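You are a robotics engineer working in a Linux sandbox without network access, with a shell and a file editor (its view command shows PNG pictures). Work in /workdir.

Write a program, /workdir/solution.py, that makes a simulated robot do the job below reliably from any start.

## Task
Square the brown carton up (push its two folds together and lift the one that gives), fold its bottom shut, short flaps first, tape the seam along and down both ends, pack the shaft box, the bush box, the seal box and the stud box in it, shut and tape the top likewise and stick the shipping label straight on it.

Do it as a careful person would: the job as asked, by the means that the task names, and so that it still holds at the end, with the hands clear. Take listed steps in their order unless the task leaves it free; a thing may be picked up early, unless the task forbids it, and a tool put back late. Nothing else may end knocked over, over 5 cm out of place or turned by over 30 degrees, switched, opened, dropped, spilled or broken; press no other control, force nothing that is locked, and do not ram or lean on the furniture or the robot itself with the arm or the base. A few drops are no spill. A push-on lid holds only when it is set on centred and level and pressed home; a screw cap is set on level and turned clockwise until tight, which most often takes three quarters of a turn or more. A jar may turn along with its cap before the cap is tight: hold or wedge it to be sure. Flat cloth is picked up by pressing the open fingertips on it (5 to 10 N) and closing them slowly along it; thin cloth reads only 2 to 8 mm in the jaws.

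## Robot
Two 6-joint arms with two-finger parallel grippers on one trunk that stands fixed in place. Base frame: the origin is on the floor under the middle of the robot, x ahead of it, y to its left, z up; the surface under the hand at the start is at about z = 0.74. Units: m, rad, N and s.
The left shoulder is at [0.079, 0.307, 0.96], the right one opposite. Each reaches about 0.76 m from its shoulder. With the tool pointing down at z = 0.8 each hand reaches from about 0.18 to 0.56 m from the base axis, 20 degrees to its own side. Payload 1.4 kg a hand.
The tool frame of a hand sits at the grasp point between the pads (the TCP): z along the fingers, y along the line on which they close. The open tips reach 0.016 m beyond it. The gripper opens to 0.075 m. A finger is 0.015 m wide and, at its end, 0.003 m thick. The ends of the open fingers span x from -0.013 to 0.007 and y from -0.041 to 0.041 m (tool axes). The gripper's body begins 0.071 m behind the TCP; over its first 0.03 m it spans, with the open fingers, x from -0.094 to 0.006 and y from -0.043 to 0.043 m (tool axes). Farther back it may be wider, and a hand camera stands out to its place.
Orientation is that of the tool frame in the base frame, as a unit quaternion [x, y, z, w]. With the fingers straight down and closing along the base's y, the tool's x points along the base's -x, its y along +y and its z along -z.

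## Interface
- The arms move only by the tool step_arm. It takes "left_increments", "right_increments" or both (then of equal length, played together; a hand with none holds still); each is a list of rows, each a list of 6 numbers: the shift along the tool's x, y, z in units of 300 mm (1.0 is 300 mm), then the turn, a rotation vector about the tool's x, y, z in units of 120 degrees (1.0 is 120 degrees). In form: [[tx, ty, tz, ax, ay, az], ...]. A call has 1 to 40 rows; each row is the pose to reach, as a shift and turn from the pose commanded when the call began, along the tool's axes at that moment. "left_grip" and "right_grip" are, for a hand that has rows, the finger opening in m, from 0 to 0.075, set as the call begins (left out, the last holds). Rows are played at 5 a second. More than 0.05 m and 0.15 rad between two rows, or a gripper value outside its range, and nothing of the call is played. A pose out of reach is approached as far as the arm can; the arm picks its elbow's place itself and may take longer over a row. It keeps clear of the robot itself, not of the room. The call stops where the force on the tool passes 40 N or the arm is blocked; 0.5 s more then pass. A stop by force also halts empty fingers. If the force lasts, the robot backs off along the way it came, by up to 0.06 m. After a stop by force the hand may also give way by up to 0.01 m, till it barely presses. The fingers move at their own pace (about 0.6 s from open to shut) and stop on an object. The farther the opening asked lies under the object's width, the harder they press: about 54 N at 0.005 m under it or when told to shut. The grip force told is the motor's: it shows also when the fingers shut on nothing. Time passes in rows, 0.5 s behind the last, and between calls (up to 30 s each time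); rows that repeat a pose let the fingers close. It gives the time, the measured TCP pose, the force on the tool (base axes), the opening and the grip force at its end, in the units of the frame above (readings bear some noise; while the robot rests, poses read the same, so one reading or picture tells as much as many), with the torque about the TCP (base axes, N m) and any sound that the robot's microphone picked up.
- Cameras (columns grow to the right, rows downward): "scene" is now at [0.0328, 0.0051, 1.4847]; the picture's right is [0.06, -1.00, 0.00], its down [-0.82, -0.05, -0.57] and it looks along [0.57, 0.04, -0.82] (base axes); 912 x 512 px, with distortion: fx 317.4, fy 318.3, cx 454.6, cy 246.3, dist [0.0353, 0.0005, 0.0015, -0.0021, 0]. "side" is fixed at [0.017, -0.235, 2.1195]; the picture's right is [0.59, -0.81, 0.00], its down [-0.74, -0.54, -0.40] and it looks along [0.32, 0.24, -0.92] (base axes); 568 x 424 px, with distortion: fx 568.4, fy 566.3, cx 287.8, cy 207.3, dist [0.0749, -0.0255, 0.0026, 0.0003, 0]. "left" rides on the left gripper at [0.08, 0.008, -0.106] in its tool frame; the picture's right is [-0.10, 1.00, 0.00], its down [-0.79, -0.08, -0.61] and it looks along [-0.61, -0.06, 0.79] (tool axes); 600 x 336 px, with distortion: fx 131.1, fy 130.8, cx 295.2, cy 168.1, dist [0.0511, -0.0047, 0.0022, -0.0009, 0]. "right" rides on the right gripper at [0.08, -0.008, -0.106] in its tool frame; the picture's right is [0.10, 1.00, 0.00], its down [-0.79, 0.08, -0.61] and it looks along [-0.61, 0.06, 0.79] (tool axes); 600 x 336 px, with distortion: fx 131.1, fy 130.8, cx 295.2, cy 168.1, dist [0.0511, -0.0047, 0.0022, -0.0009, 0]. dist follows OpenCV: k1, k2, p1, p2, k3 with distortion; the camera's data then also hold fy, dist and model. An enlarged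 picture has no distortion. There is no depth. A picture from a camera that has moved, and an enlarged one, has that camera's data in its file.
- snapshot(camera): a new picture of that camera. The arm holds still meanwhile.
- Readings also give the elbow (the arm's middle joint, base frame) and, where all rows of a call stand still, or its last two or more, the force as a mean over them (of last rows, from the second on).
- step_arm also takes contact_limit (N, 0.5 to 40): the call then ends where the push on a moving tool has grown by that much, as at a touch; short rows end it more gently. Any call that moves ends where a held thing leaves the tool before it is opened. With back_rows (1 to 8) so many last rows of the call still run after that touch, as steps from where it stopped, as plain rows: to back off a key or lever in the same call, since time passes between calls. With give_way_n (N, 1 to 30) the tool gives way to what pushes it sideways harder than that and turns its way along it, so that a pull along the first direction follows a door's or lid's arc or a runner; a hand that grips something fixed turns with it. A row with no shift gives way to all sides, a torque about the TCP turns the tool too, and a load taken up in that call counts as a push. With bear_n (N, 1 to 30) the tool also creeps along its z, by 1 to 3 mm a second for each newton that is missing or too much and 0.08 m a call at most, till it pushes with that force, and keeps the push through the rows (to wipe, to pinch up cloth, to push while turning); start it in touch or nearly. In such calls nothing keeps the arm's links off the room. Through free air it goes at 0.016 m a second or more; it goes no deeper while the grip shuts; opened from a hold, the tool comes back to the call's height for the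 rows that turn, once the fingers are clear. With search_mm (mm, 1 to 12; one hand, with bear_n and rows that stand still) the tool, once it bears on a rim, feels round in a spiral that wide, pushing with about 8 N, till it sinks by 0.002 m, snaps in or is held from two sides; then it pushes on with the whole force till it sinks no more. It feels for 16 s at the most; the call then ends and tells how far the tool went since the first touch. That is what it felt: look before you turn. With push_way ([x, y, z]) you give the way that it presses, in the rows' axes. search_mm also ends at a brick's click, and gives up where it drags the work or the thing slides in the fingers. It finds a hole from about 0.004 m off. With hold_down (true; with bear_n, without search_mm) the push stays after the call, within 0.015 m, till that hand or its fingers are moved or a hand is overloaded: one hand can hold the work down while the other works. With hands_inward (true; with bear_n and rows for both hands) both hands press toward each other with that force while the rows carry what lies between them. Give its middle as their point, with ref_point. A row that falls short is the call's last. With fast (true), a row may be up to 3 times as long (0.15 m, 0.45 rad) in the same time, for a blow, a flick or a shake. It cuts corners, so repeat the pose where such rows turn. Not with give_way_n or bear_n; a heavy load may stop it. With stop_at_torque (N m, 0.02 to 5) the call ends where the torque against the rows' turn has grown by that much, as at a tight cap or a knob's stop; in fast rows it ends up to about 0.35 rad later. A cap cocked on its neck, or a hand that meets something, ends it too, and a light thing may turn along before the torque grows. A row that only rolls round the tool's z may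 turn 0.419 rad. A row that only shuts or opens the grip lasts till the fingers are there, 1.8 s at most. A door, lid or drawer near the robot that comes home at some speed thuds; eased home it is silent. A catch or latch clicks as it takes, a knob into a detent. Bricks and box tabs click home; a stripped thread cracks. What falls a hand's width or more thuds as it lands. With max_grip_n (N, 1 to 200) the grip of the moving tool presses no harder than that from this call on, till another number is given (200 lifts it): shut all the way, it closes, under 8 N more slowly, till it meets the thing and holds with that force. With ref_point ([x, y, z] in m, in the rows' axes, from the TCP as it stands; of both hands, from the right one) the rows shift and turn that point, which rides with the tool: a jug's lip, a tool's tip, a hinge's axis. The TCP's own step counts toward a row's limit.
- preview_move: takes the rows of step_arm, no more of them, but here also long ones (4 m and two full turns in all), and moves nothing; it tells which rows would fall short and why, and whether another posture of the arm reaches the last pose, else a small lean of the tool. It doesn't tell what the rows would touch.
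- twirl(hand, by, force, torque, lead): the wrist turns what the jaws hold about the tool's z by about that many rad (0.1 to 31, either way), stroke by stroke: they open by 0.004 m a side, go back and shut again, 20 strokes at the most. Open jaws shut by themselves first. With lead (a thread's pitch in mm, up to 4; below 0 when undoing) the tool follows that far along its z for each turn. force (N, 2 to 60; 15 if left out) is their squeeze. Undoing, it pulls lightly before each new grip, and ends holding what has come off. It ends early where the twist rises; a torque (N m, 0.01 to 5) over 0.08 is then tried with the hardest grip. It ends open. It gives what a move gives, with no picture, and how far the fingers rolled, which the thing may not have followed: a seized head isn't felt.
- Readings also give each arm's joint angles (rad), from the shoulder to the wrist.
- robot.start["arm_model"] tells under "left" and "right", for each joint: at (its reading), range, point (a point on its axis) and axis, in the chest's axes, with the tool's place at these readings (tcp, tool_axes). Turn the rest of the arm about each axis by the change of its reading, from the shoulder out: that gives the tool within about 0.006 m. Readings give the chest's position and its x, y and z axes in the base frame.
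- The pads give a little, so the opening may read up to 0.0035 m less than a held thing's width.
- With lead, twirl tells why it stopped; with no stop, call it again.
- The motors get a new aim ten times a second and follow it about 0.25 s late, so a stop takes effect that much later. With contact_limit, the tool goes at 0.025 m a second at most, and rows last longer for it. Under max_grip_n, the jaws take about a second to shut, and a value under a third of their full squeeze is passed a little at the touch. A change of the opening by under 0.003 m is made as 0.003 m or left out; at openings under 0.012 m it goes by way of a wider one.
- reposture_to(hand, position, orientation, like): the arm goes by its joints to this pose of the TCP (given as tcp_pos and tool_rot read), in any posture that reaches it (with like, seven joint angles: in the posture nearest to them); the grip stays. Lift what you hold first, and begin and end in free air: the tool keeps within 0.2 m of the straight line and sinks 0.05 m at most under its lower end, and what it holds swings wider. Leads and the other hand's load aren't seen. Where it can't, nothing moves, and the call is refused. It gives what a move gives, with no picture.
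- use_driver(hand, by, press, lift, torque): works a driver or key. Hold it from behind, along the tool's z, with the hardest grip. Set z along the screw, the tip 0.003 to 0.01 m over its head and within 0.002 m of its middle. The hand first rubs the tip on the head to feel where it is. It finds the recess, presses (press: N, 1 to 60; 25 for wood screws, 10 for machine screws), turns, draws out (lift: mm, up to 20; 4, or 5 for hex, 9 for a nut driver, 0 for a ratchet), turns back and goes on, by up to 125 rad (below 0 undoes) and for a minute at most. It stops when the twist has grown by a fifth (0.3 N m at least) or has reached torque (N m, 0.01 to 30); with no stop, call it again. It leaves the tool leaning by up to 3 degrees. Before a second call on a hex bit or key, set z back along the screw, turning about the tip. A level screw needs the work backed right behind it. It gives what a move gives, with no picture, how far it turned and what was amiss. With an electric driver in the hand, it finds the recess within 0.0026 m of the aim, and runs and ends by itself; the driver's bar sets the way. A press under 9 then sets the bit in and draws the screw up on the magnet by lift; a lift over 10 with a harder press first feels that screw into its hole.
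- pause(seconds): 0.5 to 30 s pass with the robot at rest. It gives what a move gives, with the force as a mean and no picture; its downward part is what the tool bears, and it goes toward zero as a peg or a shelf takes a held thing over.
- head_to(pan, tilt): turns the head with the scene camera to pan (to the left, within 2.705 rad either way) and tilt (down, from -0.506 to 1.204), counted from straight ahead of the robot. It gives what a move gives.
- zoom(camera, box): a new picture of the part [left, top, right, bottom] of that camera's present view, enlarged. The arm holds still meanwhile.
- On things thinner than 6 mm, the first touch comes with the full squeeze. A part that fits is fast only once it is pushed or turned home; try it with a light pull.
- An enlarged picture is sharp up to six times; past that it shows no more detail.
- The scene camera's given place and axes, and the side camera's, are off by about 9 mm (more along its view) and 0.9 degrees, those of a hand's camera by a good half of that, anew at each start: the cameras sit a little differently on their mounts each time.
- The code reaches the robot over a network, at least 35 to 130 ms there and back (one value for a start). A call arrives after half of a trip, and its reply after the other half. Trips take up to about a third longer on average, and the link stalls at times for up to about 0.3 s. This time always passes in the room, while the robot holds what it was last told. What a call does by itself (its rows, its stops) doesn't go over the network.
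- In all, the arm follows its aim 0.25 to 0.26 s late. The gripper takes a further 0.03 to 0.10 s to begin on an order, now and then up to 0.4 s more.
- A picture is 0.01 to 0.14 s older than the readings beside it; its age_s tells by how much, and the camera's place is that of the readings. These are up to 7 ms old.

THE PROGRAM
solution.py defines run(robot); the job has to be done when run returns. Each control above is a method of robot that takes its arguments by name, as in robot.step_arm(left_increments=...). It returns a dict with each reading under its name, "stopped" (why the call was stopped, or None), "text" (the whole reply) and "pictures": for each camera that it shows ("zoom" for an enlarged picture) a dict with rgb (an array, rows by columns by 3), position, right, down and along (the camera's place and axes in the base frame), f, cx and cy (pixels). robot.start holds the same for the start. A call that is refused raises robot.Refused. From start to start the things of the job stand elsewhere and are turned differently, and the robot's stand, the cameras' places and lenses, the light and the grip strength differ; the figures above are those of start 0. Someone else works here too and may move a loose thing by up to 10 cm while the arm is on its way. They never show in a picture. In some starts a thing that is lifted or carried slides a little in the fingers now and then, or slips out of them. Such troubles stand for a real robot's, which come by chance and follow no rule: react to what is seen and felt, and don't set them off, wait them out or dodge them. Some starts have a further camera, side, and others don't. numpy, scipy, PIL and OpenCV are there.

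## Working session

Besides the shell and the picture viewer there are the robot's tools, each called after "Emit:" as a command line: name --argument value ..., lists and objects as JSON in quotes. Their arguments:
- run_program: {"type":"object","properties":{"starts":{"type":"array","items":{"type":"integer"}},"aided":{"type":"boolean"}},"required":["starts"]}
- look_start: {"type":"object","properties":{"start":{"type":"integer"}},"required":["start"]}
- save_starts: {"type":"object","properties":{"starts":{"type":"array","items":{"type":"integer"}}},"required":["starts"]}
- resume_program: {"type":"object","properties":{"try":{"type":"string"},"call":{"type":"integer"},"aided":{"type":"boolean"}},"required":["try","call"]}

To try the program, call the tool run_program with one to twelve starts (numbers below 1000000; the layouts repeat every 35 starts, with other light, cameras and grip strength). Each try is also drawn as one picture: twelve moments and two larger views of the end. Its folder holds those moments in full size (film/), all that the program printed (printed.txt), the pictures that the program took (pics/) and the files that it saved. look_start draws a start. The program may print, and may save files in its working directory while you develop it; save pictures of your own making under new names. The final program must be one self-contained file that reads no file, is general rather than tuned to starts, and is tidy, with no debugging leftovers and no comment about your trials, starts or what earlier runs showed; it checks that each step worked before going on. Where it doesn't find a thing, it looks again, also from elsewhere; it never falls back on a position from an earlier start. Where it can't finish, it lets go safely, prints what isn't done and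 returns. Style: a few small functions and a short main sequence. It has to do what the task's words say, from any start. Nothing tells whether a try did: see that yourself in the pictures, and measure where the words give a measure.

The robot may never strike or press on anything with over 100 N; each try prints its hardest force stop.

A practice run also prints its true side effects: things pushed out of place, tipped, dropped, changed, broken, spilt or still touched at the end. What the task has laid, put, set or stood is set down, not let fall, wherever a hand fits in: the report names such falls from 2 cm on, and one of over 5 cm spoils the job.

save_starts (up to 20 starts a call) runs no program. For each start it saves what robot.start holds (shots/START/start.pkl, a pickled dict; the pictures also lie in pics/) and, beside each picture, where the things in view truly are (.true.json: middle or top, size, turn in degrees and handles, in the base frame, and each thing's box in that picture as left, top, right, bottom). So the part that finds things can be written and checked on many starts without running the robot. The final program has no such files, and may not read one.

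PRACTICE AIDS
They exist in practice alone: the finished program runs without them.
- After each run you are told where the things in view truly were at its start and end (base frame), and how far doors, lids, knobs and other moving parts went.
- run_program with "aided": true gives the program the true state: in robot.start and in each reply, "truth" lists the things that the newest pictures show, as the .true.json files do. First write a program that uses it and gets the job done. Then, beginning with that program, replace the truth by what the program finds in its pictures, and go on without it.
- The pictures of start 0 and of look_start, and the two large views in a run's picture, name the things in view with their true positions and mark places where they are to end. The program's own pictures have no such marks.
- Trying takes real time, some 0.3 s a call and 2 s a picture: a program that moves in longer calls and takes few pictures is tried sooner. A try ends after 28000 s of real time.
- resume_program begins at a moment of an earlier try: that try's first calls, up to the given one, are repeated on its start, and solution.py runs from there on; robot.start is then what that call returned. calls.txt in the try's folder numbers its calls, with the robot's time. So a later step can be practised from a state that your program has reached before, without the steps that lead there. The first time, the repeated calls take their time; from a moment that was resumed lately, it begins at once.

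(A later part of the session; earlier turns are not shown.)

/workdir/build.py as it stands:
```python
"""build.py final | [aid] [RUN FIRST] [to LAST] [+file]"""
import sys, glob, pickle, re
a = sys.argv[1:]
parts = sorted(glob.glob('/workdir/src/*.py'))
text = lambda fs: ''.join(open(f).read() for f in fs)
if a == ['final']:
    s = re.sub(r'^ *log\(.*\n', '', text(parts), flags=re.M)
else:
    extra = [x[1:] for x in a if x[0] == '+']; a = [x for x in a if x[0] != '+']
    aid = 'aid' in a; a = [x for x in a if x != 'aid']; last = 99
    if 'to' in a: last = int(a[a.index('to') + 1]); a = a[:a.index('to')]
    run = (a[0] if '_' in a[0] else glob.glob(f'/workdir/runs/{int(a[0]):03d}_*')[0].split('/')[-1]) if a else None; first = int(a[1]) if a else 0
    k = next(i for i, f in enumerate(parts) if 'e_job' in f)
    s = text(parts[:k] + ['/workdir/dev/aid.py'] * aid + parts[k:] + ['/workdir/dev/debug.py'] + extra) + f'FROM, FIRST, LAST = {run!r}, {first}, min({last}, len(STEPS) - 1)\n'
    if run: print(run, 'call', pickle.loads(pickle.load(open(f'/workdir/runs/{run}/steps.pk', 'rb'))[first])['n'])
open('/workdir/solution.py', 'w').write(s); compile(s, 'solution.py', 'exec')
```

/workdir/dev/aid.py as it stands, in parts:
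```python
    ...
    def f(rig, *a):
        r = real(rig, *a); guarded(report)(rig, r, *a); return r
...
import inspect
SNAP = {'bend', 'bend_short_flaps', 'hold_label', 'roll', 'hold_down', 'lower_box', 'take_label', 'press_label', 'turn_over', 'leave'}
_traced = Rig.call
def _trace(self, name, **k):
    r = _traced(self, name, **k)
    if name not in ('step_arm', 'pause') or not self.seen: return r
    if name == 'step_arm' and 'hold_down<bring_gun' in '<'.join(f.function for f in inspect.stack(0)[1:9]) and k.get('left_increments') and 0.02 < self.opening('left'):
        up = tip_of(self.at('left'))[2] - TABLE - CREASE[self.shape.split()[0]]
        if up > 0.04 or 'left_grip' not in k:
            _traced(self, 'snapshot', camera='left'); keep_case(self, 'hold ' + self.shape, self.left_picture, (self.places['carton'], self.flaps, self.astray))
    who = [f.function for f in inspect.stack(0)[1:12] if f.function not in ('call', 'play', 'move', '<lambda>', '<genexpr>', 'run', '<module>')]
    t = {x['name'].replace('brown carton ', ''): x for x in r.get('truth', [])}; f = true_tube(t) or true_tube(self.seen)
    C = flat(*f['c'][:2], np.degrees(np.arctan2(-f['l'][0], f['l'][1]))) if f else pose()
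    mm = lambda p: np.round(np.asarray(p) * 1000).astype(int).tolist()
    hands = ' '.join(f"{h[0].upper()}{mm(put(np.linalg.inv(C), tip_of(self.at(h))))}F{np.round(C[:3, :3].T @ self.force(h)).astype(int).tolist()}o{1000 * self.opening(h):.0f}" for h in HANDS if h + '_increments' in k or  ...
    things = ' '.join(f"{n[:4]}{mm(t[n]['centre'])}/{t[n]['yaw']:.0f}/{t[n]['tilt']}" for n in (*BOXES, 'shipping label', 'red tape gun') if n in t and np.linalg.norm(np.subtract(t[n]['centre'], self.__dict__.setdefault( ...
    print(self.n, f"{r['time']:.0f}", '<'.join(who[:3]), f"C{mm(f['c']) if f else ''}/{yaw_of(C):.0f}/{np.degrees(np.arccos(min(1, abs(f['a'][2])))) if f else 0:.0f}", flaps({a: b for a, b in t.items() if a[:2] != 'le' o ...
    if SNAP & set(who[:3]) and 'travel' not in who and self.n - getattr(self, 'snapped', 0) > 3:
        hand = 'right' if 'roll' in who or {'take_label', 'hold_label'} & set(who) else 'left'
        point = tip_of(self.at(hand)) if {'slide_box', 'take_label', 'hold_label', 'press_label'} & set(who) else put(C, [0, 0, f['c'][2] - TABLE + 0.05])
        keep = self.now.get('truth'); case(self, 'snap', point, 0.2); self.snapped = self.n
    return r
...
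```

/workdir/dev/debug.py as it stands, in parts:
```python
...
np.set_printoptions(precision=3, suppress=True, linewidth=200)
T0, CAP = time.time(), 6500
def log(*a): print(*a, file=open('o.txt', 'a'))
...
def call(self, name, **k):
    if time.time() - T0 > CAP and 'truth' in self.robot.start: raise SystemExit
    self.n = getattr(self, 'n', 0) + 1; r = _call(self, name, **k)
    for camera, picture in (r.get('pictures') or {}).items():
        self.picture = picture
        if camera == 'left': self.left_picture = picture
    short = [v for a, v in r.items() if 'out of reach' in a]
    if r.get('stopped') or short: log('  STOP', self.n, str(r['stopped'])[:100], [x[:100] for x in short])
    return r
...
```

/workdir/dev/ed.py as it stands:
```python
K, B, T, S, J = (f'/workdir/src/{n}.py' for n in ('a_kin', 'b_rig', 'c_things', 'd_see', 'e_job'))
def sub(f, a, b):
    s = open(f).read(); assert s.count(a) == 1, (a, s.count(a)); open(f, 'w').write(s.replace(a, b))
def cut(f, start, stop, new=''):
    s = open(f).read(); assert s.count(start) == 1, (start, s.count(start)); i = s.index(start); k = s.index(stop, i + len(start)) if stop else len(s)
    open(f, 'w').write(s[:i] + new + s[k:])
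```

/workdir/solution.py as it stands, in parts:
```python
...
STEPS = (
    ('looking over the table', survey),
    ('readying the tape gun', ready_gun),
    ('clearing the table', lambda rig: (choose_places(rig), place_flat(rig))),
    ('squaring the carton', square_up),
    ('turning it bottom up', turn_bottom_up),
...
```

```bash
cd /workdir; python3 - <<'E'
exec(open('dev/ed.py').read())
D='/workdir/dev/debug.py'; A='/workdir/dev/aid.py'
sub(D, "T0, CAP = time.time(), 6500", "T0, CAP = time.time(), 4800")
sub(D, "if time.time() - T0 > CAP and 'truth' in self.robot.start: raise SystemExit", "if time.time() - T0 > CAP: raise SystemExit")
sub(A, "SNAP = {'bend', 'bend_short_flaps', 'hold_label', 'roll', 'hold_down', 'lower_box', 'take_label', 'press_label', 'turn_over', 'leave'}", "SNAP = {'bend', 'hold_label', 'take_label', 'turn_long_flap'}")
sub(A, "getattr(self, 'snapped', 0) > 3", "getattr(self, 'snapped', 0) > 6")
cut(A, "    if name == 'step_arm' and 'hold_down<bring_gun'", "    who = [f.function")
E
python3 build.py final && wc -l solution.py && python3 -m pyflakes solution.py 2>&1 | head; python3 build.py aid; rm -rf src_089; cp -r src src_089; python3 -c "exec(open('solution.py').read()); print(len(STEPS))"
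```

```text
2555 solution.py
python3.13: No module named pyflakes
19
```

Emit:
run_program --starts '[152,162,164,165,170,177,183,185,191,192,193,195]' --aided true

```text
start 152: the program ran to its end; ended at 1169 s after 707 calls; force stops 0; side effects: sp gun is still touched; picture: runs/089_start152/film.png
truly, at the start (base frame, m): shaft box middle [0.474, 0.52, 0.765], turned -86.0 degrees; brown carton inside top [0.267, 0.209, 0.828], turned -80.0 degrees; bush box middle [0.369, 0.443, 0.757], turned 36.0 degrees; seal box middle [0.507, 0.32, 0.753], turned 73.0 degrees; stud box middle [0.241, 0.467, 0.754], turned -80.0 degrees; shipping label middle [0.262, -0.372, 0.815], turned -124.0 degrees; brown carton back bottom flap middle [0.249, 0.033, 0.752], turned to 0.0 degrees (shut 90.0, open 0.0); brown carton left wall middle [0.305, 0.251, 0.749], turned to 2.0 degrees (shut 90.0, open 0.0); brown carton back wall middle [0.342, 0.05, 0.752], turned to 178.0 degrees (shut 90.0, open 0.0); brown carton left bottom flap middle [0.217, 0.235, 0.749], turned to 0.0 degrees (shut 90.0, open 0.0); brown carton front bottom flap middle [0.219, 0.2, 0.742], turned to 0.0 degrees (shut 90.0, open 0.0); brown carton left top flap middle [0.393, 0.267, 0.749], turned to 0.0 degrees (shut 90.0, open 0.0); brown carton front top flap middle [0.404, 0.234, 0.742], turned to 0.0 degrees (shut 90.0, open 0.0); brown carton back top flap middle [0.434, 0.066, 0.752], turned to 0.0 degrees (shut 90.0, open 0.0); red tape gun middle [0.474, -0.167, 0.769], turned -9.0 degrees; spares carton leaflet middle [0.675, 0.208, 0.873], turned -83.0 degrees
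truly, at the end (base frame, m): brown carton middle [0.495, 0.032, 0.792], turned -31.0 degrees; shaft box middle [0.509, -0.031, 0.772], turned 140.0 degrees; brown carton inside top [0.45, -0.042, 0.748], turned -31.0 degrees; bush box middle [0.478, -0.104, 0.764], turned -27.0 degrees; seal box middle [0.398, 0.03, 0.76], turned -28.0 degrees; stud box middle [0.369, -0.038, 0.761], turned -27.0 degrees; shipping label middle [0.262, -0.372, 0.815], turned -124.0 degrees; red tape gun middle [0.381, -0.581, 0.804], turned 72.0 degrees; label feeder middle [0.283, -0.387, 0.777], turned -124.0 degrees
truly, parts that move: brown carton back bottom flap turns from 90 (shut) to 0 (open) degrees: 0 at the start, -3.1 to 90.5 on the way, 90 at the end; brown carton left wall turns from 90 (shut) to 0 (open) degrees: 2 at the start, 2 to 131.9 on the way, 87.7 at the end; brown carton back wall turns from 90 (shut) to 0 (open) degrees: 178 at the start, 48.1 to 178 on the way, 92.3 at the end; brown carton left bottom flap turns from 90 (shut) to 0 (open) degrees: 0 at the start, 0 to 163.1 on the way, 89.7 at the end; brown carton front bottom flap turns from 90 (shut) to 0 (open) degrees: 0 at the start, 0 to 90.5 on the way, 90 at the end; brown carton left top flap turns from 90 (shut) to 0 (open) degrees: 0 at the start, -5.3 to 137.4 on the way, 88.8 at the end; brown carton front top flap turns from 90 (shut) to 0 (open) degrees: 0 at the start, -7.4 to 81 on the way, 47 at the end; brown carton back top flap turns from 90 (shut) to 0 (open) degrees: 0 at the start, -3.1 to 90.3 on the way, 53.2 at the end
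Once more: the tape did not stay on all the way.

start 162: the program ran to its end; ended at 558 s after 320 calls; force stops 0; side effects: none; picture: runs/089_start162/film.png
truly, at the start (base frame, m): shaft box middle [0.412, 0.265, 0.765], turned -9.0 degrees; brown carton inside top [0.365, 0.095, 0.828], turned -90.0 degrees; bush box middle [0.634, 0.266, 0.757], turned 50.0 degrees; seal box middle [0.383, 0.4, 0.753], turned 90.0 degrees; stud box middle [0.264, 0.348, 0.754], turned -89.0 degrees; shipping label middle [0.365, -0.46, 0.815], turned -90.0 degrees; brown carton back bottom flap middle [0.316, -0.075, 0.752], turned to 0.0 degrees (shut 90.0, open 0.0); brown carton back wall middle [0.41, -0.075, 0.752], turned to 178.0 degrees (shut 90.0, open 0.0); brown carton left bottom flap middle [0.32, 0.13, 0.749], turned to 0.0 degrees (shut 90.0, open 0.0); brown carton front bottom flap middle [0.316, 0.095, 0.742], turned to 0.0 degrees (shut 90.0, open 0.0); brown carton left wall middle [0.41, 0.13, 0.749], turned to 2.0 degrees (shut 90.0, open 0.0); brown carton back top flap middle [0.504, -0.075, 0.752], turned to 0.0 degrees (shut 90.0, open 0.0); brown carton left top flap middle [0.5, 0.13, 0.749], turned to 0.0 degrees (shut 90.0, open 0.0); brown carton front top flap middle [0.504, 0.095, 0.742], turned to 0.0 degrees (shut 90.0, open 0.0); red tape gun middle [0.429, -0.301, 0.769], turned 2.0 degrees
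truly, at the end (base frame, m): brown carton middle [0.658, -0.405, 0.742], turned -7.0 degrees; shaft box middle [0.599, 0.365, 0.765], turned -29.0 degrees; brown carton inside top [0.653, -0.449, 0.828], turned -7.0 degrees; bush box middle [0.634, 0.266, 0.757], turned 50.0 degrees; seal box middle [0.297, 0.437, 0.753], turned -177.0 degrees; stud box middle [0.264, 0.348, 0.754], turned -89.0 degrees; shipping label middle [0.365, -0.46, 0.815], turned -90.0 degrees; red tape gun middle [0.39, -0.599, 0.769], turned -177.0 degrees; label feeder middle [0.391, -0.46, 0.777], turned -90.0 degrees; brown carton left wall middle [0.541, -0.391, 0.829], turned to 87.7 degrees (shut 90.0, open 0.0)
truly, parts that move: brown carton back bottom flap turns from 90 (shut) to 0 (open) degrees: 0 at the start, -3.5 to 90.5 on the way, 53.1 at the end; brown carton back wall turns from 90 (shut) to 0 (open) degrees: 178 at the start, 45 to 178 on the way, 92.3 at the end; brown carton left bottom flap turns from 90 (shut) to 0 (open) degrees: 0 at the start, 0 to 161.7 on the way, 97.7 at the end; brown carton front bottom flap turns from 90 (shut) to 0 (open) degrees: 0 at the start, 0 to 90.5 on the way, 40.5 at the end; brown carton left wall turns from 90 (shut) to 0 (open) degrees: 2 at the start, 2 to 135 on the way, 87.7 at the end; brown carton back top flap turns from 90 (shut) to 0 (open) degrees: 0 at the start, -2.1 to 9.7 on the way, -1.4 at the end; brown carton left top flap turns from 90 (shut) to 0 (open) degrees: 0 at the start, 0 to 1.1 on the way, 1.1 at the end; brown carton front top flap turns from 90 (shut) to 0 (open) degrees: 0 at the start, 0 to 4.2 on the way, 0.4 at the end
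Once more: the tape did not stay on all the way.
Once more: there is no room for the arms.

start 164: the program ran to its end; ended at 1236 s after 750 calls; force stops 0; side effects: spares carton back top is still touched; spares carton front top is still touched; sp gun is still touched; picture: runs/089_start164/film.png
truly, at the start (base frame, m): brown carton middle [0.36, 0.145, 0.742], turned -90.0 degrees; shaft box middle [0.559, 0.278, 0.765], turned 6.0 degrees; brown carton inside top [0.315, 0.145, 0.828], turned -90.0 degrees; bush box middle [0.427, 0.412, 0.757], turned -168.0 degrees; seal box middle [0.391, 0.337, 0.753], turned -13.0 degrees; stud box middle [0.198, 0.256, 0.754], turned 95.0 degrees; shipping label middle [0.315, -0.41, 0.815], turned -90.0 degrees; brown carton back bottom flap middle [0.266, -0.025, 0.752], turned to 0.0 degrees (shut 90.0, open 0.0); brown carton back wall middle [0.36, -0.025, 0.752], turned to 178.0 degrees (shut 90.0, open 0.0); brown carton front bottom flap middle [0.266, 0.145, 0.742], turned to 0.0 degrees (shut 90.0, open 0.0); brown carton left bottom flap middle [0.27, 0.18, 0.749], turned to 0.0 degrees (shut 90.0, open 0.0); brown carton left wall middle [0.36, 0.18, 0.749], turned to 2.0 degrees (shut 90.0, open 0.0); brown carton back top flap middle [0.454, -0.025, 0.752], turned to 0.0 degrees (shut 90.0, open 0.0); brown carton front top flap middle [0.454, 0.145, 0.742], turned to 0.0 degrees (shut 90.0, open 0.0); brown carton left top flap middle [0.45, 0.18, 0.749], turned to 0.0 degrees (shut 90.0, open 0.0); red tape gun middle [0.379, -0.251, 0.769], turned 2.0 degrees
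truly, at the end (base frame, m): brown carton middle [0.379, -0.113, 0.792], turned 144.0 degrees; shaft box middle [0.506, -0.046, 0.772], turned -41.0 degrees; brown carton inside top [0.43, -0.042, 0.748], turned 144.0 degrees; bush box middle [0.469, -0.109, 0.764], turned -33.0 degrees; seal box middle [0.425, -0.017, 0.759], turned -26.0 degrees; stud box middle [0.395, -0.058, 0.76], turned 149.0 degrees; shipping label middle [0.315, -0.41, 0.815], turned -90.0 degrees; brown carton right top flap middle [0.364, 0.007, 0.839], turned to 89.8 degrees (shut 90.0, open 0.0); red tape gun middle [0.563, -0.128, 0.933], turned -45.0 degrees; brown carton right wall middle [0.328, 0.031, 0.792], turned to 87.9 degrees (shut 90.0, open 0.0); brown carton back top flap middle [0.45, -0.003, 0.843], turned to 90.1 degrees (shut 90.0, open 0.0); brown carton front top flap middle [0.404, -0.078, 0.843], turned to 89.4 degrees (shut 90.0, open 0.0); brown carton right bottom flap middle [0.364, 0.007, 0.745], turned to 89.7 degrees (shut 90.0, open 0.0); brown carton back wall middle [0.475, 0.032, 0.792], turned to 92.2 degrees (shut 90.0, open 0.0); brown carton left top flap middle [0.49, -0.087, 0.839], turned to 89.8 degrees (shut 90.0, open 0.0); brown carton back bottom flap middle [0.45, -0.003, 0.742], turned to 90.0 degrees (shut 90.0, open 0.0)
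truly, parts that move: brown carton back bottom flap turns from 90 (shut) to 0 (open) degrees: 0 at the start, 0 to 90.3 on the way, 90 at the end; brown carton back wall turns from 90 (shut) to 0 (open) degrees: 178 at the start, 45 to 178 on the way, 92.2 at the end; brown carton front bottom flap turns from 90 (shut) to 0 (open) degrees: 0 at the start, 0 to 90 on the way, 90 at the end; brown carton left bottom flap turns from 90 (shut) to 0 (open) degrees: 0 at the start, 0 to 150.6 on the way, 89.7 at the end; brown carton left wall turns from 90 (shut) to 0 (open) degrees: 2 at the start, 2 to 135 on the way, 87.9 at the end; brown carton back top flap turns from 90 (shut) to 0 (open) degrees: 0 at the start, -5.1 to 90.1 on the way, 90.1 at the end; brown carton front top flap turns from 90 (shut) to 0 (open) degrees: 0 at the start, -2.5 to 90.4 on the way, 89.4 at the end; brown carton left top flap turns from 90 (shut) to 0 (open) degrees: 0 at the start, -0.3 to 95.6 on the way, 89.8 at the end
Once more: an arm was stopped on its way.

start 165: the program ran to its end; ended at 769 s after 468 calls; force stops 2, the hardest at 40 N; side effects: none; picture: runs/089_start165/film.png
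truly, at the start (base frame, m): brown carton middle [0.394, 0.114, 0.742], turned -89.0 degrees; shaft box middle [0.53, 0.379, 0.765], turned 103.0 degrees; brown carton inside top [0.35, 0.113, 0.828], turned -89.0 degrees; bush box middle [0.416, 0.335, 0.757], turned 81.0 degrees; seal box middle [0.228, 0.384, 0.753], turned -143.0 degrees; stud box middle [0.369, 0.455, 0.754], turned -50.0 degrees; shipping label middle [0.344, -0.486, 0.815], turned -102.0 degrees; brown carton back bottom flap middle [0.304, -0.058, 0.752], turned to 0.0 degrees (shut 90.0, open 0.0); brown carton back wall middle [0.398, -0.056, 0.752], turned to 178.0 degrees (shut 90.0, open 0.0); brown carton front bottom flap middle [0.3, 0.111, 0.742], turned to 0.0 degrees (shut 90.0, open 0.0); brown carton left bottom flap middle [0.304, 0.147, 0.749], turned to 0.0 degrees (shut 90.0, open 0.0); brown carton left wall middle [0.393, 0.149, 0.749], turned to 2.0 degrees (shut 90.0, open 0.0); brown carton back top flap middle [0.492, -0.054, 0.752], turned to 0.0 degrees (shut 90.0, open 0.0); brown carton front top flap middle [0.488, 0.116, 0.742], turned to 0.0 degrees (shut 90.0, open 0.0); brown carton left top flap middle [0.483, 0.151, 0.749], turned to 0.0 degrees (shut 90.0, open 0.0); red tape gun middle [0.444, -0.252, 0.769], turned 19.0 degrees
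truly, at the end (base frame, m): brown carton middle [0.384, -0.139, 0.876], turned -33.0 degrees; shaft box middle [0.573, 0.418, 0.765], turned 87.0 degrees; brown carton inside top [0.431, -0.066, 0.921], turned -33.0 degrees; bush box middle [0.598, 0.302, 0.757], turned -3.0 degrees; seal box middle [0.228, 0.384, 0.753], turned -143.0 degrees; stud box middle [0.327, 0.449, 0.754], turned -64.0 degrees; shipping label middle [0.344, -0.486, 0.815], turned -101.0 degrees; red tape gun middle [0.283, -0.651, 0.769], turned 112.0 degrees; label feeder middle [0.37, -0.491, 0.777], turned -101.0 degrees
truly, parts that move: brown carton back bottom flap turns from 90 (shut) to 0 (open) degrees: 0 at the start, -1.4 to 90.6 on the way, 53.6 at the end; brown carton back wall turns from 90 (shut) to 0 (open) degrees: 178 at the start, 45 to 178 on the way, 92.3 at the end; brown carton front bottom flap turns from 90 (shut) to 0 (open) degrees: 0 at the start, -1.7 to 90.4 on the way, 53.4 at the end; brown carton left bottom flap turns from 90 (shut) to 0 (open) degrees: 0 at the start, 0 to 156.8 on the way, 95.8 at the end; brown carton left wall turns from 90 (shut) to 0 (open) degrees: 2 at the start, 2 to 135 on the way, 87.7 at the end; brown carton back top flap turns from 90 (shut) to 0 (open) degrees: 0 at the start, -1.3 to 9.5 on the way, 1.9 at the end; brown carton front top flap turns from 90 (shut) to 0 (open) degrees: 0 at the start, -4.1 to 5.7 on the way, 0.7 at the end; brown carton left top flap turns from 90 (shut) to 0 (open) degrees: 0 at the start, 0 to 2.9 on the way, 1.1 at the end
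Once more: the tape gun could not be taken.
Once more: the tape gun could not be taken.

start 170: the program ran to its end; ended at 1167 s after 673 calls; force stops 1, the hardest at 46 N; side effects: none; picture: runs/089_start170/film.png
truly, at the start (base frame, m): shaft box middle [0.654, 0.459, 0.765], turned -24.0 degrees; brown carton inside top [0.384, 0.193, 0.828], turned -86.0 degrees; bush box middle [0.478, 0.417, 0.757], turned 154.0 degrees; seal box middle [0.654, 0.271, 0.753], turned 64.0 degrees; stud box middle [0.383, 0.38, 0.754], turned -67.0 degrees; shipping label middle [0.457, -0.391, 0.815], turned -94.0 degrees; brown carton back bottom flap middle [0.346, 0.021, 0.752], turned to 0.0 degrees (shut 90.0, open 0.0); brown carton back wall middle [0.44, 0.027, 0.752], turned to 178.0 degrees (shut 90.0, open 0.0); brown carton front bottom flap middle [0.335, 0.19, 0.742], turned to 0.0 degrees (shut 90.0, open 0.0); brown carton left bottom flap middle [0.336, 0.225, 0.749], turned to 0.0 degrees (shut 90.0, open 0.0); brown carton back top flap middle [0.533, 0.033, 0.752], turned to 0.0 degrees (shut 90.0, open 0.0); brown carton left wall middle [0.426, 0.231, 0.749], turned to 2.0 degrees (shut 90.0, open 0.0); red tape gun middle [0.519, -0.171, 0.769], turned -11.0 degrees; brown carton front top flap middle [0.522, 0.203, 0.742], turned to 0.0 degrees (shut 90.0, open 0.0); brown carton left top flap middle [0.516, 0.237, 0.749], turned to 0.0 degrees (shut 90.0, open 0.0)
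truly, at the end (base frame, m): brown carton middle [0.518, 0.134, 0.792], turned -25.0 degrees; shaft box middle [0.563, 0.062, 0.772], turned -28.0 degrees; brown carton inside top [0.481, 0.056, 0.748], turned -25.0 degrees; bush box middle [0.541, -0.004, 0.764], turned -22.0 degrees; seal box middle [0.468, 0.054, 0.759], turned 175.0 degrees; stud box middle [0.448, 0.001, 0.762], turned -16.0 degrees; shipping label middle [0.457, -0.391, 0.815], turned -94.0 degrees; brown carton left top flap middle [0.413, 0.089, 0.839], turned to 90.0 degrees (shut 90.0, open 0.0); red tape gun middle [0.408, -0.537, 0.769], turned 134.0 degrees; brown carton left wall middle [0.373, 0.106, 0.792], turned to 87.9 degrees (shut 90.0, open 0.0); brown carton back top flap middle [0.468, 0.013, 0.843], turned to 90.2 degrees (shut 90.0, open 0.0); brown carton front top flap middle [0.5, 0.095, 0.843], turned to 90.3 degrees (shut 90.0, open 0.0); brown carton left bottom flap middle [0.413, 0.089, 0.745], turned to 89.7 degrees (shut 90.0, open 0.0); brown carton back wall middle [0.45, -0.026, 0.792], turned to 92.1 degrees (shut 90.0, open 0.0); label feeder middle [0.483, -0.392, 0.777], turned -94.0 degrees; brown carton back bottom flap middle [0.468, 0.013, 0.742], turned to 90.0 degrees (shut 90.0, open 0.0)
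truly, parts that move: brown carton back bottom flap turns from 90 (shut) to 0 (open) degrees: 0 at the start, -1.1 to 90.6 on the way, 90 at the end; brown carton back wall turns from 90 (shut) to 0 (open) degrees: 178 at the start, 46.3 to 178 on the way, 92.1 at the end; brown carton front bottom flap turns from 90 (shut) to 0 (open) degrees: 0 at the start, -0.6 to 90.4 on the way, 90 at the end; brown carton left bottom flap turns from 90 (shut) to 0 (open) degrees: 0 at the start, 0 to 153.2 on the way, 89.7 at the end; brown carton back top flap turns from 90 (shut) to 0 (open) degrees: 0 at the start, -4.1 to 90.3 on the way, 90.2 at the end; brown carton left wall turns from 90 (shut) to 0 (open) degrees: 2 at the start, 2 to 133.7 on the way, 87.9 at the end; brown carton front top flap turns from 90 (shut) to 0 (open) degrees: 0 at the start, -6.2 to 90.3 on the way, 90.3 at the end; brown carton left top flap turns from 90 (shut) to 0 (open) degrees: 0 at the start, -5.2 to 141.5 on the way, 90 at the end

start 177: the program ran to its end; ended at 1190 s after 669 calls; force stops 0; side effects: spares carton back top is still touched; spares carton front top is still touched; picture: runs/089_start177/film.png
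truly, at the start (base frame, m): shaft box middle [0.681, 0.296, 0.765], turned 139.0 degrees; brown carton inside top [0.415, 0.095, 0.828], turned -90.0 degrees; bush box middle [0.307, 0.292, 0.757], turned 116.0 degrees; seal box middle [0.398, 0.308, 0.753], turned 94.0 degrees; stud box middle [0.508, 0.398, 0.754], turned -13.0 degrees; shipping label middle [0.415, -0.46, 0.815], turned -90.0 degrees; brown carton back bottom flap middle [0.366, -0.075, 0.752], turned to 0.0 degrees (shut 90.0, open 0.0); brown carton front bottom flap middle [0.366, 0.095, 0.742], turned to 0.0 degrees (shut 90.0, open 0.0); brown carton left bottom flap middle [0.37, 0.13, 0.749], turned to 0.0 degrees (shut 90.0, open 0.0); brown carton back wall middle [0.46, -0.075, 0.752], turned to 178.0 degrees (shut 90.0, open 0.0); brown carton left wall middle [0.46, 0.13, 0.749], turned to 2.0 degrees (shut 90.0, open 0.0); brown carton left top flap middle [0.55, 0.13, 0.749], turned to 0.0 degrees (shut 90.0, open 0.0); brown carton back top flap middle [0.554, -0.075, 0.752], turned to 0.0 degrees (shut 90.0, open 0.0); brown carton front top flap middle [0.554, 0.095, 0.742], turned to 0.0 degrees (shut 90.0, open 0.0); red tape gun middle [0.479, -0.301, 0.769], turned 2.0 degrees
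truly, at the end (base frame, m): brown carton middle [0.54, 0.14, 0.792], turned -24.0 degrees; shaft box middle [0.576, 0.069, 0.772], turned 147.0 degrees; brown carton inside top [0.504, 0.061, 0.748], turned -24.0 degrees; bush box middle [0.544, 0.006, 0.764], turned 156.0 degrees; seal box middle [0.494, 0.087, 0.759], turned -12.0 degrees; stud box middle [0.449, 0.046, 0.761], turned -26.0 degrees; shipping label middle [0.415, -0.46, 0.815], turned -90.0 degrees; brown carton back top flap middle [0.491, 0.019, 0.843], turned to 90.3 degrees (shut 90.0, open 0.0); brown carton front top flap middle [0.522, 0.1, 0.843], turned to 90.3 degrees (shut 90.0, open 0.0); brown carton left top flap middle [0.435, 0.093, 0.839], turned to 90.2 degrees (shut 90.0, open 0.0); brown carton right top flap middle [0.578, 0.026, 0.839], turned to 90.0 degrees (shut 90.0, open 0.0); brown carton back wall middle [0.473, -0.021, 0.792], turned to 92.0 degrees (shut 90.0, open 0.0); brown carton back bottom flap middle [0.491, 0.019, 0.742], turned to 90.0 degrees (shut 90.0, open 0.0); brown carton front bottom flap middle [0.522, 0.1, 0.742], turned to 90.0 degrees (shut 90.0, open 0.0); brown carton left wall middle [0.395, 0.11, 0.792], turned to 88.0 degrees (shut 90.0, open 0.0); brown carton left bottom flap middle [0.435, 0.093, 0.745], turned to 89.7 degrees (shut 90.0, open 0.0)
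truly, parts that move: brown carton back bottom flap turns from 90 (shut) to 0 (open) degrees: 0 at the start, 0 to 90.5 on the way, 90 at the end; brown carton front bottom flap turns from 90 (shut) to 0 (open) degrees: 0 at the start, 0 to 90.5 on the way, 90 at the end; brown carton left bottom flap turns from 90 (shut) to 0 (open) degrees: 0 at the start, 0 to 165.3 on the way, 89.7 at the end; brown carton back wall turns from 90 (shut) to 0 (open) degrees: 178 at the start, 45 to 178 on the way, 92 at the end; brown carton left wall turns from 90 (shut) to 0 (open) degrees: 2 at the start, 2 to 135 on the way, 88 at the end; brown carton left top flap turns from 90 (shut) to 0 (open) degrees: 0 at the start, -5.2 to 137.3 on the way, 90.2 at the end; brown carton back top flap turns from 90 (shut) to 0 (open) degrees: 0 at the start, -4.1 to 90.3 on the way, 90.3 at the end; brown carton front top flap turns from 90 (shut) to 0 (open) degrees: 0 at the start, -1 to 90.3 on the way, 90.3 at the end
Once more: the tape did not stay on all the way.

start 183: the program ran to its end; ended at 1163 s after 659 calls; force stops 0; side effects: spares carton front top is still touched; sp gun is still touched; picture: runs/089_start183/film.png
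truly, at the start (base frame, m): shaft box middle [0.653, 0.43, 0.765], turned -118.0 degrees; brown carton inside top [0.415, 0.195, 0.828], turned -90.0 degrees; bush box middle [0.531, 0.497, 0.757], turned 56.0 degrees; seal box middle [0.632, 0.137, 0.753], turned 178.0 degrees; stud box middle [0.337, 0.442, 0.754], turned 111.0 degrees; shipping label middle [0.415, -0.36, 0.815], turned -90.0 degrees; label feeder middle [0.441, -0.36, 0.777], turned -90.0 degrees; brown carton left bottom flap middle [0.37, 0.23, 0.749], turned to 0.0 degrees (shut 90.0, open 0.0); brown carton left wall middle [0.46, 0.23, 0.749], turned to 2.0 degrees (shut 90.0, open 0.0); brown carton front bottom flap middle [0.366, 0.195, 0.742], turned to 0.0 degrees (shut 90.0, open 0.0); red tape gun middle [0.479, -0.201, 0.769], turned 2.0 degrees; brown carton left top flap middle [0.55, 0.23, 0.749], turned to 0.0 degrees (shut 90.0, open 0.0); brown carton front top flap middle [0.554, 0.195, 0.742], turned to 0.0 degrees (shut 90.0, open 0.0); brown carton back bottom flap middle [0.366, 0.025, 0.752], turned to 0.0 degrees (shut 90.0, open 0.0); brown carton back wall middle [0.46, 0.025, 0.752], turned to 178.0 degrees (shut 90.0, open 0.0); brown carton right bottom flap middle [0.37, -0.01, 0.745], turned to -0.0 degrees (shut 90.0, open 0.0)
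truly, at the end (base frame, m): brown carton middle [0.514, 0.137, 0.792], turned -26.0 degrees; shaft box middle [0.553, 0.066, 0.772], turned 146.0 degrees; brown carton inside top [0.476, 0.059, 0.748], turned -26.0 degrees; bush box middle [0.53, -0.006, 0.764], turned -26.0 degrees; seal box middle [0.465, 0.087, 0.759], turned -14.0 degrees; stud box middle [0.417, 0.043, 0.761], turned 152.0 degrees; shipping label middle [0.415, -0.36, 0.815], turned -90.0 degrees; brown carton left top flap middle [0.409, 0.094, 0.839], turned to 90.0 degrees (shut 90.0, open 0.0); red tape gun middle [0.299, 0.141, 0.95], turned -32.0 degrees; brown carton front top flap middle [0.495, 0.098, 0.843], turned to 90.3 degrees (shut 90.0, open 0.0); brown carton left wall middle [0.369, 0.112, 0.792], turned to 87.8 degrees (shut 90.0, open 0.0); brown carton left bottom flap middle [0.409, 0.094, 0.745], turned to 89.7 degrees (shut 90.0, open 0.0); brown carton back top flap middle [0.462, 0.018, 0.843], turned to 90.2 degrees (shut 90.0, open 0.0); brown carton front bottom flap middle [0.495, 0.098, 0.742], turned to 90.0 degrees (shut 90.0, open 0.0); brown carton right top flap middle [0.548, 0.022, 0.839], turned to 90.0 degrees (shut 90.0, open 0.0); brown carton back bottom flap middle [0.462, 0.017, 0.742], turned to 90.0 degrees (shut 90.0, open 0.0)
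truly, parts that move: brown carton left bottom flap turns from 90 (shut) to 0 (open) degrees: 0 at the start, 0 to 161.2 on the way, 89.7 at the end; brown carton left wall turns from 90 (shut) to 0 (open) degrees: 2 at the start, 2 to 135 on the way, 87.8 at the end; brown carton front bottom flap turns from 90 (shut) to 0 (open) degrees: 0 at the start, 0 to 90.5 on the way, 90 at the end; brown carton left top flap turns from 90 (shut) to 0 (open) degrees: 0 at the start, -7.2 to 137.2 on the way, 90 at the end; brown carton front top flap turns from 90 (shut) to 0 (open) degrees: 0 at the start, -5.8 to 90.3 on the way, 90.3 at the end; brown carton back bottom flap turns from 90 (shut) to 0 (open) degrees: 0 at the start, 0 to 90.4 on the way, 90 at the end; brown carton back wall turns from 90 (shut) to 0 (open) degrees: 178 at the start, 45 to 178 on the way, 92.2 at the end; brown carton right bottom flap turns from 90 (shut) to 0 (open) degrees: -0 at the start, -0 to 156 on the way, 89.7 at the end

start 185: the program ran to its end; ended at 1202 s after 636 calls; force stops 0; side effects: none; picture: runs/089_start185/film.png
truly, at the start (base frame, m): shaft box middle [0.731, 0.395, 0.765], turned 176.0 degrees; brown carton inside top [0.465, 0.145, 0.828], turned -90.0 degrees; bush box middle [0.737, 0.312, 0.757], turned 103.0 degrees; seal box middle [0.561, 0.39, 0.753], turned 114.0 degrees; stud box middle [0.436, 0.453, 0.754], turned 9.0 degrees; shipping label middle [0.465, -0.41, 0.815], turned -90.0 degrees; brown carton back bottom flap middle [0.416, -0.025, 0.752], turned to 0.0 degrees (shut 90.0, open 0.0); brown carton right bottom flap middle [0.42, -0.06, 0.745], turned to -0.0 degrees (shut 90.0, open 0.0); brown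 carton back wall middle [0.51, -0.025, 0.752], turned to 178.0 degrees (shut 90.0, open 0.0); brown carton front bottom flap middle [0.416, 0.145, 0.742], turned to 0.0 degrees (shut 90.0, open 0.0); brown carton left bottom flap middle [0.42, 0.18, 0.749], turned to 0.0 degrees (shut 90.0, open 0.0); brown carton left wall middle [0.51, 0.18, 0.749], turned to 2.0 degrees (shut 90.0, open 0.0); brown carton back top flap middle [0.604, -0.025, 0.752], turned to 0.0 degrees (shut 90.0, open 0.0); red tape gun middle [0.529, -0.251, 0.769], turned 2.0 degrees; brown carton front top flap middle [0.604, 0.145, 0.742], turned to 0.0 degrees (shut 90.0, open 0.0); brown carton left top flap middle [0.6, 0.18, 0.749], turned to 0.0 degrees (shut 90.0, open 0.0)
truly, at the end (base frame, m): brown carton middle [0.539, 0.093, 0.793], turned -75.0 degrees; shaft box middle [0.685, 0.387, 0.765], turned 174.0 degrees; brown carton inside top [0.455, 0.07, 0.748], turned -75.0 degrees; bush box middle [0.737, 0.312, 0.757], turned 103.0 degrees; seal box middle [0.561, 0.39, 0.753], turned 114.0 degrees; stud box middle [0.451, 0.53, 0.754], turned -31.0 degrees; shipping label middle [0.465, -0.409, 0.815], turned -90.0 degrees; red tape gun middle [0.372, -0.62, 0.769], turned 76.0 degrees; brown carton left wall middle [0.423, 0.186, 0.793], turned to 88.9 degrees (shut 90.0, open 0.0); brown carton left top flap middle [0.423, 0.185, 0.883], turned to 0.9 degrees (shut 90.0, open 0.0); brown carton front top flap middle [0.539, 0.093, 0.887], turned to 0.0 degrees (shut 90.0, open 0.0); brown carton left bottom flap middle [0.435, 0.145, 0.749], turned to 94.3 degrees (shut 90.0, open 0.0); brown carton front bottom flap middle [0.497, 0.082, 0.742], turned to 89.8 degrees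 (shut 90.0, open 0.0); spares carton leaflet middle [0.899, 0.06, 0.873], turned -90.0 degrees; label feeder middle [0.491, -0.41, 0.777], turned -90.0 degrees; brown carton back bottom flap middle [0.414, 0.055, 0.742], turned to 90.6 degrees (shut 90.0, open 0.0)
truly, parts that move: brown carton back bottom flap turns from 90 (shut) to 0 (open) degrees: 0 at the start, -2.3 to 90.8 on the way, 90.6 at the end; brown carton right bottom flap turns from 90 (shut) to 0 (open) degrees: -0 at the start, -0 to 165 on the way, 98.5 at the end; brown carton back wall turns from 90 (shut) to 0 (open) degrees: 178 at the start, 45 to 178 on the way, 91.1 at the end; brown carton front bottom flap turns from 90 (shut) to 0 (open) degrees: 0 at the start, -4.3 to 90.6 on the way, 89.8 at the end; brown carton left bottom flap turns from 90 (shut) to 0 (open) degrees: 0 at the start, 0 to 158.5 on the way, 94.3 at the end; brown carton left wall turns from 90 (shut) to 0 (open) degrees: 2 at the start, 2 to 135 on the way, 88.9 at the end; brown carton back top flap turns from 90 (shut) to 0 (open) degrees: 0 at the start, -0.8 to 10.6 on the way, 1.1 at the end; brown carton front top flap turns from 90 (shut) to 0 (open) degrees: 0 at the start, -9 to 2 on the way, 0 at the end
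Once more: the short flaps would not stay in.
Once more: the roller missed the carton.

start 191: the program ran to its end; ended at 1182 s after 658 calls; force stops 0; side effects: spares carton front top is still touched; sp gun is still touched; picture: runs/089_start191/film.png
truly, at the start (base frame, m): brown carton middle [0.344, 0.043, 0.742], turned -69.0 degrees; shaft box middle [0.575, 0.201, 0.765], turned 25.0 degrees; brown carton inside top [0.302, 0.027, 0.828], turned -69.0 degrees; bush box middle [0.47, 0.261, 0.757], turned 101.0 degrees; seal box middle [0.345, 0.26, 0.753], turned 28.0 degrees; stud box middle [0.352, 0.373, 0.754], turned 11.0 degrees; shipping label middle [0.417, -0.543, 0.815], turned -97.0 degrees; brown carton front bottom flap middle [0.256, 0.01, 0.742], turned to 0.0 degrees (shut 90.0, open 0.0); brown carton back bottom flap middle [0.317, -0.149, 0.752], turned to 0.0 degrees (shut 90.0, open 0.0); brown carton left bottom flap middle [0.247, 0.044, 0.749], turned to 0.0 degrees (shut 90.0, open 0.0); brown carton left wall middle [0.332, 0.076, 0.749], turned to 2.0 degrees (shut 90.0, open 0.0); brown carton back wall middle [0.405, -0.116, 0.752], turned to 178.0 degrees (shut 90.0, open 0.0); brown carton left top flap middle [0.416, 0.108, 0.749], turned to 0.0 degrees (shut 90.0, open 0.0); brown carton front top flap middle [0.432, 0.077, 0.742], turned to 0.0 degrees (shut 90.0, open 0.0); brown carton back top flap middle [0.492, -0.082, 0.752], turned to 0.0 degrees (shut 90.0, open 0.0); red tape gun middle [0.354, -0.371, 0.769], turned 7.0 degrees
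truly, at the end (base frame, m): brown carton middle [0.495, 0.042, 0.792], turned -36.0 degrees; shaft box middle [0.515, -0.032, 0.772], turned -42.0 degrees; brown carton inside top [0.444, -0.028, 0.748], turned -36.0 degrees; bush box middle [0.473, -0.094, 0.764], turned 144.0 degrees; seal box middle [0.424, 0.006, 0.76], turned -24.0 degrees; stud box middle [0.385, -0.031, 0.761], turned -35.0 degrees; shipping label middle [0.417, -0.543, 0.815], turned -97.0 degrees; brown carton front top flap middle [0.47, 0.007, 0.843], turned to 90.3 degrees (shut 90.0, open 0.0); red tape gun middle [0.359, 0.03, 0.992], turned -35.0 degrees; brown carton left top flap middle [0.384, 0.018, 0.839], turned to 90.0 degrees (shut 90.0, open 0.0); brown carton back top flap middle [0.424, -0.067, 0.843], turned to 90.3 degrees (shut 90.0, open 0.0); brown carton right top flap middle [0.509, -0.078, 0.839], turned to 90.0 degrees (shut 90.0, open 0.0); brown carton front bottom flap middle [0.47, 0.007, 0.742], turned to 90.0 degrees (shut 90.0, open 0.0); brown carton left wall middle [0.348, 0.042, 0.792], turned to 87.7 degrees (shut 90.0, open 0.0); brown carton left bottom flap middle [0.384, 0.018, 0.745], turned to 89.7 degrees (shut 90.0, open 0.0); brown carton right bottom flap middle [0.509, -0.078, 0.745], turned to 89.7 degrees (shut 90.0, open 0.0)
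truly, parts that move: brown carton front bottom flap turns from 90 (shut) to 0 (open) degrees: 0 at the start, 0 to 90.5 on the way, 90 at the end; brown carton back bottom flap turns from 90 (shut) to 0 (open) degrees: 0 at the start, 0 to 90.4 on the way, 90 at the end; brown carton left bottom flap turns from 90 (shut) to 0 (open) degrees: 0 at the start, 0 to 164.6 on the way, 89.7 at the end; brown carton left wall turns from 90 (shut) to 0 (open) degrees: 2 at the start, 2 to 135 on the way, 87.7 at the end; brown carton back wall turns from 90 (shut) to 0 (open) degrees: 178 at the start, 45 to 178 on the way, 92.3 at the end; brown carton left top flap turns from 90 (shut) to 0 (open) degrees: 0 at the start, -6.1 to 137.4 on the way, 90 at the end; brown carton front top flap turns from 90 (shut) to 0 (open) degrees: 0 at the start, -2.4 to 90.3 on the way, 90.3 at the end; brown carton back top flap turns from 90 (shut) to 0 (open) degrees: 0 at the start, -3.2 to 90.3 on the way, 90.3 at the end
the stud box slipped from the fingers

start 192: the program ran to its end; ended at 1202 s after 708 calls; force stops 2, the hardest at 44 N; side effects: spares carton back top is still touched; spares carton front top is still touched; sp gun is still touched; picture: runs/089_start192/film.png
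truly, at the start (base frame, m): shaft box middle [0.651, 0.368, 0.765], turned 110.0 degrees; brown carton inside top [0.439, 0.118, 0.828], turned -74.0 degrees; bush box middle [0.532, 0.386, 0.757], turned -13.0 degrees; seal box middle [0.431, 0.497, 0.753], turned 56.0 degrees; stud box middle [0.415, 0.353, 0.754], turned -141.0 degrees; shipping label middle [0.49, -0.463, 0.815], turned -71.0 degrees; brown carton back bottom flap middle [0.439, -0.059, 0.752], turned to 0.0 degrees (shut 90.0, open 0.0); brown carton front bottom flap middle [0.392, 0.104, 0.742], turned to 0.0 degrees (shut 90.0, open 0.0); brown carton left bottom flap middle [0.386, 0.139, 0.749], turned to 0.0 degrees (shut 90.0, open 0.0); brown carton back wall middle [0.529, -0.033, 0.752], turned to 178.0 degrees (shut 90.0, open 0.0); brown carton left wall middle [0.472, 0.164, 0.749], turned to 2.0 degrees (shut 90.0, open 0.0); brown carton back top flap middle [0.619, -0.007, 0.752], turned to 0.0 degrees (shut 90.0, open 0.0); brown carton front top flap middle [0.572, 0.156, 0.742], turned to 0.0 degrees (shut 90.0, open 0.0); brown carton left top flap middle [0.559, 0.189, 0.749], turned to 0.0 degrees (shut 90.0, open 0.0)
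truly, at the end (base frame, m): brown carton middle [0.539, 0.135, 0.792], turned -27.0 degrees; shaft box middle [0.577, 0.059, 0.772], turned -36.0 degrees; brown carton inside top [0.5, 0.058, 0.748], turned -27.0 degrees; bush box middle [0.542, -0.01, 0.764], turned 151.0 degrees; seal box middle [0.495, 0.078, 0.759], turned 160.0 degrees; stud box middle [0.439, 0.039, 0.761], turned 152.0 degrees; shipping label middle [0.49, -0.463, 0.815], turned -71.0 degrees; brown carton left top flap middle [0.433, 0.093, 0.839], turned to 90.0 degrees (shut 90.0, open 0.0); brown carton left wall middle [0.394, 0.111, 0.792], turned to 87.8 degrees (shut 90.0, open 0.0); red tape gun middle [0.666, -0.022, 0.973], turned -32.0 degrees; brown carton front top flap middle [0.52, 0.097, 0.843], turned to 89.4 degrees (shut 90.0, open 0.0); brown carton back top flap middle [0.486, 0.016, 0.843], turned to 90.3 degrees (shut 90.0, open 0.0); brown carton left bottom flap middle [0.433, 0.093, 0.745], turned to 89.7 degrees (shut 90.0, open 0.0); brown carton back wall middle [0.467, -0.023, 0.792], turned to 92.2 degrees (shut 90.0, open 0.0); brown carton front bottom flap middle [0.52, 0.097, 0.742], turned to 90.0 degrees (shut 90.0, open 0.0); brown carton back bottom flap middle [0.486, 0.016, 0.742], turned to 90.0 degrees (shut 90.0, open 0.0)
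truly, parts that move: brown carton back bottom flap turns from 90 (shut) to 0 (open) degrees: 0 at the start, 0 to 90.5 on the way, 90 at the end; brown carton front bottom flap turns from 90 (shut) to 0 (open) degrees: 0 at the start, 0 to 90.5 on the way, 90 at the end; brown carton left bottom flap turns from 90 (shut) to 0 (open) degrees: 0 at the start, 0 to 163.9 on the way, 89.7 at the end; brown carton back wall turns from 90 (shut) to 0 (open) degrees: 178 at the start, 45 to 178 on the way, 92.2 at the end; brown carton left wall turns from 90 (shut) to 0 (open) degrees: 2 at the start, 2 to 135 on the way, 87.8 at the end; brown carton back top flap turns from 90 (shut) to 0 (open) degrees: 0 at the start, -2.3 to 90.3 on the way, 90.3 at the end; brown carton front top flap turns from 90 (shut) to 0 (open) degrees: 0 at the start, -5.5 to 90.3 on the way, 89.4 at the end; brown carton left top flap turns from 90 (shut) to 0 (open) degrees: 0 at the start, -6.8 to 137.2 on the way, 90 at the end
the gun slipped from the fingers

start 193: the program ran to its end; ended at 723 s after 426 calls; force stops 0; side effects: none; picture: runs/089_start193/film.png
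truly, at the start (base frame, m): shaft box middle [0.563, 0.183, 0.765], turned -11.0 degrees; brown carton inside top [0.315, 0.145, 0.828], turned -90.0 degrees; bush box middle [0.574, 0.326, 0.757], turned -44.0 degrees; seal box middle [0.405, 0.442, 0.753], turned -8.0 degrees; stud box middle [0.222, 0.323, 0.754], turned 86.0 degrees; shipping label middle [0.315, -0.41, 0.815], turned -90.0 degrees; brown carton back bottom flap middle [0.266, -0.025, 0.752], turned to 0.0 degrees (shut 90.0, open 0.0); brown carton back wall middle [0.36, -0.025, 0.752], turned to 178.0 degrees (shut 90.0, open 0.0); brown carton left wall middle [0.36, 0.18, 0.749], turned to 2.0 degrees (shut 90.0, open 0.0); brown carton left bottom flap middle [0.27, 0.18, 0.749], turned to 0.0 degrees (shut 90.0, open 0.0); brown carton left top flap middle [0.45, 0.18, 0.749], turned to 0.0 degrees (shut 90.0, open 0.0); brown carton front bottom flap middle [0.266, 0.145, 0.742], turned to 0.0 degrees (shut 90.0, open 0.0); brown carton back top flap middle [0.454, -0.025, 0.752], turned to 0.0 degrees (shut 90.0, open 0.0); brown carton front top flap middle [0.454, 0.145, 0.742], turned to 0.0 degrees (shut 90.0, open 0.0); red tape gun middle [0.379, -0.251, 0.769], turned 2.0 degrees; label feeder middle [0.341, -0.41, 0.777], turned -90.0 degrees
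truly, at the end (base frame, m): brown carton middle [0.421, 0.159, 0.876], turned -155.0 degrees; shaft box middle [0.616, 0.399, 0.765], turned -30.0 degrees; brown carton inside top [0.457, 0.08, 0.921], turned -155.0 degrees; bush box middle [0.574, 0.326, 0.757], turned -44.0 degrees; seal box middle [0.424, 0.549, 0.753], turned -1.0 degrees; stud box middle [0.222, 0.323, 0.754], turned 86.0 degrees; shipping label middle [0.315, -0.41, 0.815], turned -90.0 degrees; red tape gun middle [0.37, -0.567, 0.769], turned 178.0 degrees; label feeder middle [0.341, -0.41, 0.777], turned -90.0 degrees
truly, parts that move: brown carton back bottom flap turns from 90 (shut) to 0 (open) degrees: 0 at the start, 0 to 90.5 on the way, 90.5 at the end; brown carton back wall turns from 90 (shut) to 0 (open) degrees: 178 at the start, 45 to 178 on the way, 91.3 at the end; brown carton left wall turns from 90 (shut) to 0 (open) degrees: 2 at the start, 2 to 135 on the way, 88.7 at the end; brown carton left bottom flap turns from 90 (shut) to 0 (open) degrees: 0 at the start, 0 to 159.2 on the way, 97.3 at the end; brown carton left top flap turns from 90 (shut) to 0 (open) degrees: 0 at the start, 0 to 2.1 on the way, 1.2 at the end; brown carton front bottom flap turns from 90 (shut) to 0 (open) degrees: 0 at the start, 0 to 90.6 on the way, 90.5 at the end; brown carton back top flap turns from 90 (shut) to 0 (open) degrees: 0 at the start, -0.1 to 4.4 on the way, 2.1 at the end; brown carton front top flap turns from 90 (shut) to 0 (open) degrees: 0 at the start, -1.2 to 3.7 on the way, 1.3 at the end
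Once more: the tape did not stay on all the way.
Once more: there is no room for the arms.
Once more: there is no room for the arms.

start 195: the program ran to its end; ended at 1150 s after 667 calls; force stops 0; side effects: sp gun is still touched; picture: runs/089_start195/film.png
truly, at the start (base frame, m): shaft box middle [0.662, 0.333, 0.765], turned -92.0 degrees; brown carton inside top [0.446, 0.18, 0.828], turned -105.0 degrees; bush box middle [0.471, 0.372, 0.757], turned 139.0 degrees; seal box middle [0.538, 0.472, 0.753], turned -96.0 degrees; stud box middle [0.341, 0.444, 0.754], turned -84.0 degrees; shipping label middle [0.433, -0.416, 0.815], turned -88.0 degrees; brown carton back bottom flap middle [0.354, 0.029, 0.752], turned to 0.0 degrees (shut 90.0, open 0.0); brown carton left bottom flap middle [0.412, 0.226, 0.749], turned to 0.0 degrees (shut 90.0, open 0.0); brown carton back wall middle [0.444, 0.005, 0.752], turned to 178.0 degrees (shut 90.0, open 0.0); brown carton front bottom flap middle [0.399, 0.193, 0.742], turned to 0.0 degrees (shut 90.0, open 0.0); brown carton left wall middle [0.498, 0.202, 0.749], turned to 2.0 degrees (shut 90.0, open 0.0); brown carton back top flap middle [0.535, -0.02, 0.752], turned to 0.0 degrees (shut 90.0, open 0.0); red tape gun middle [0.484, -0.245, 0.769], turned -3.0 degrees; brown carton left top flap middle [0.585, 0.179, 0.749], turned to 0.0 degrees (shut 90.0, open 0.0); brown carton front top flap middle [0.58, 0.144, 0.742], turned to 0.0 degrees (shut 90.0, open 0.0)
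truly, at the end (base frame, m): brown carton middle [0.52, 0.14, 0.792], turned -25.0 degrees; shaft box middle [0.553, 0.071, 0.773], turned -34.0 degrees; brown carton inside top [0.483, 0.061, 0.748], turned -25.0 degrees; bush box middle [0.529, -0.001, 0.764], turned 155.0 degrees; seal box middle [0.437, 0.081, 0.76], turned -9.0 degrees; stud box middle [0.429, 0.025, 0.763], turned -3.0 degrees; shipping label middle [0.433, -0.416, 0.815], turned -88.0 degrees; red tape gun middle [0.426, -0.576, 0.832], turned 175.0 degrees; label feeder middle [0.459, -0.415, 0.777], turned -88.0 degrees; paint marker middle [0.891, -0.472, 0.747], turned -70.0 degrees
truly, parts that move: brown carton back bottom flap turns from 90 (shut) to 0 (open) degrees: 0 at the start, 0 to 90.4 on the way, 90 at the end; brown carton left bottom flap turns from 90 (shut) to 0 (open) degrees: 0 at the start, 0 to 163.7 on the way, 89.7 at the end; brown carton back wall turns from 90 (shut) to 0 (open) degrees: 178 at the start, 45 to 178 on the way, 92.3 at the end; brown carton front bottom flap turns from 90 (shut) to 0 (open) degrees: 0 at the start, 0 to 90.5 on the way, 90 at the end; brown carton left wall turns from 90 (shut) to 0 (open) degrees: 2 at the start, 2 to 135 on the way, 87.7 at the end; brown carton back top flap turns from 90 (shut) to 0 (open) degrees: 0 at the start, -1.8 to 90.3 on the way, 90.2 at the end; brown carton left top flap turns from 90 (shut) to 0 (open) degrees: 0 at the start, -8.6 to 133.6 on the way, 89.9 at the end; brown carton front top flap turns from 90 (shut) to 0 (open) degrees: 0 at the start, -5.9 to 90.3 on the way, 89.5 at the end
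```

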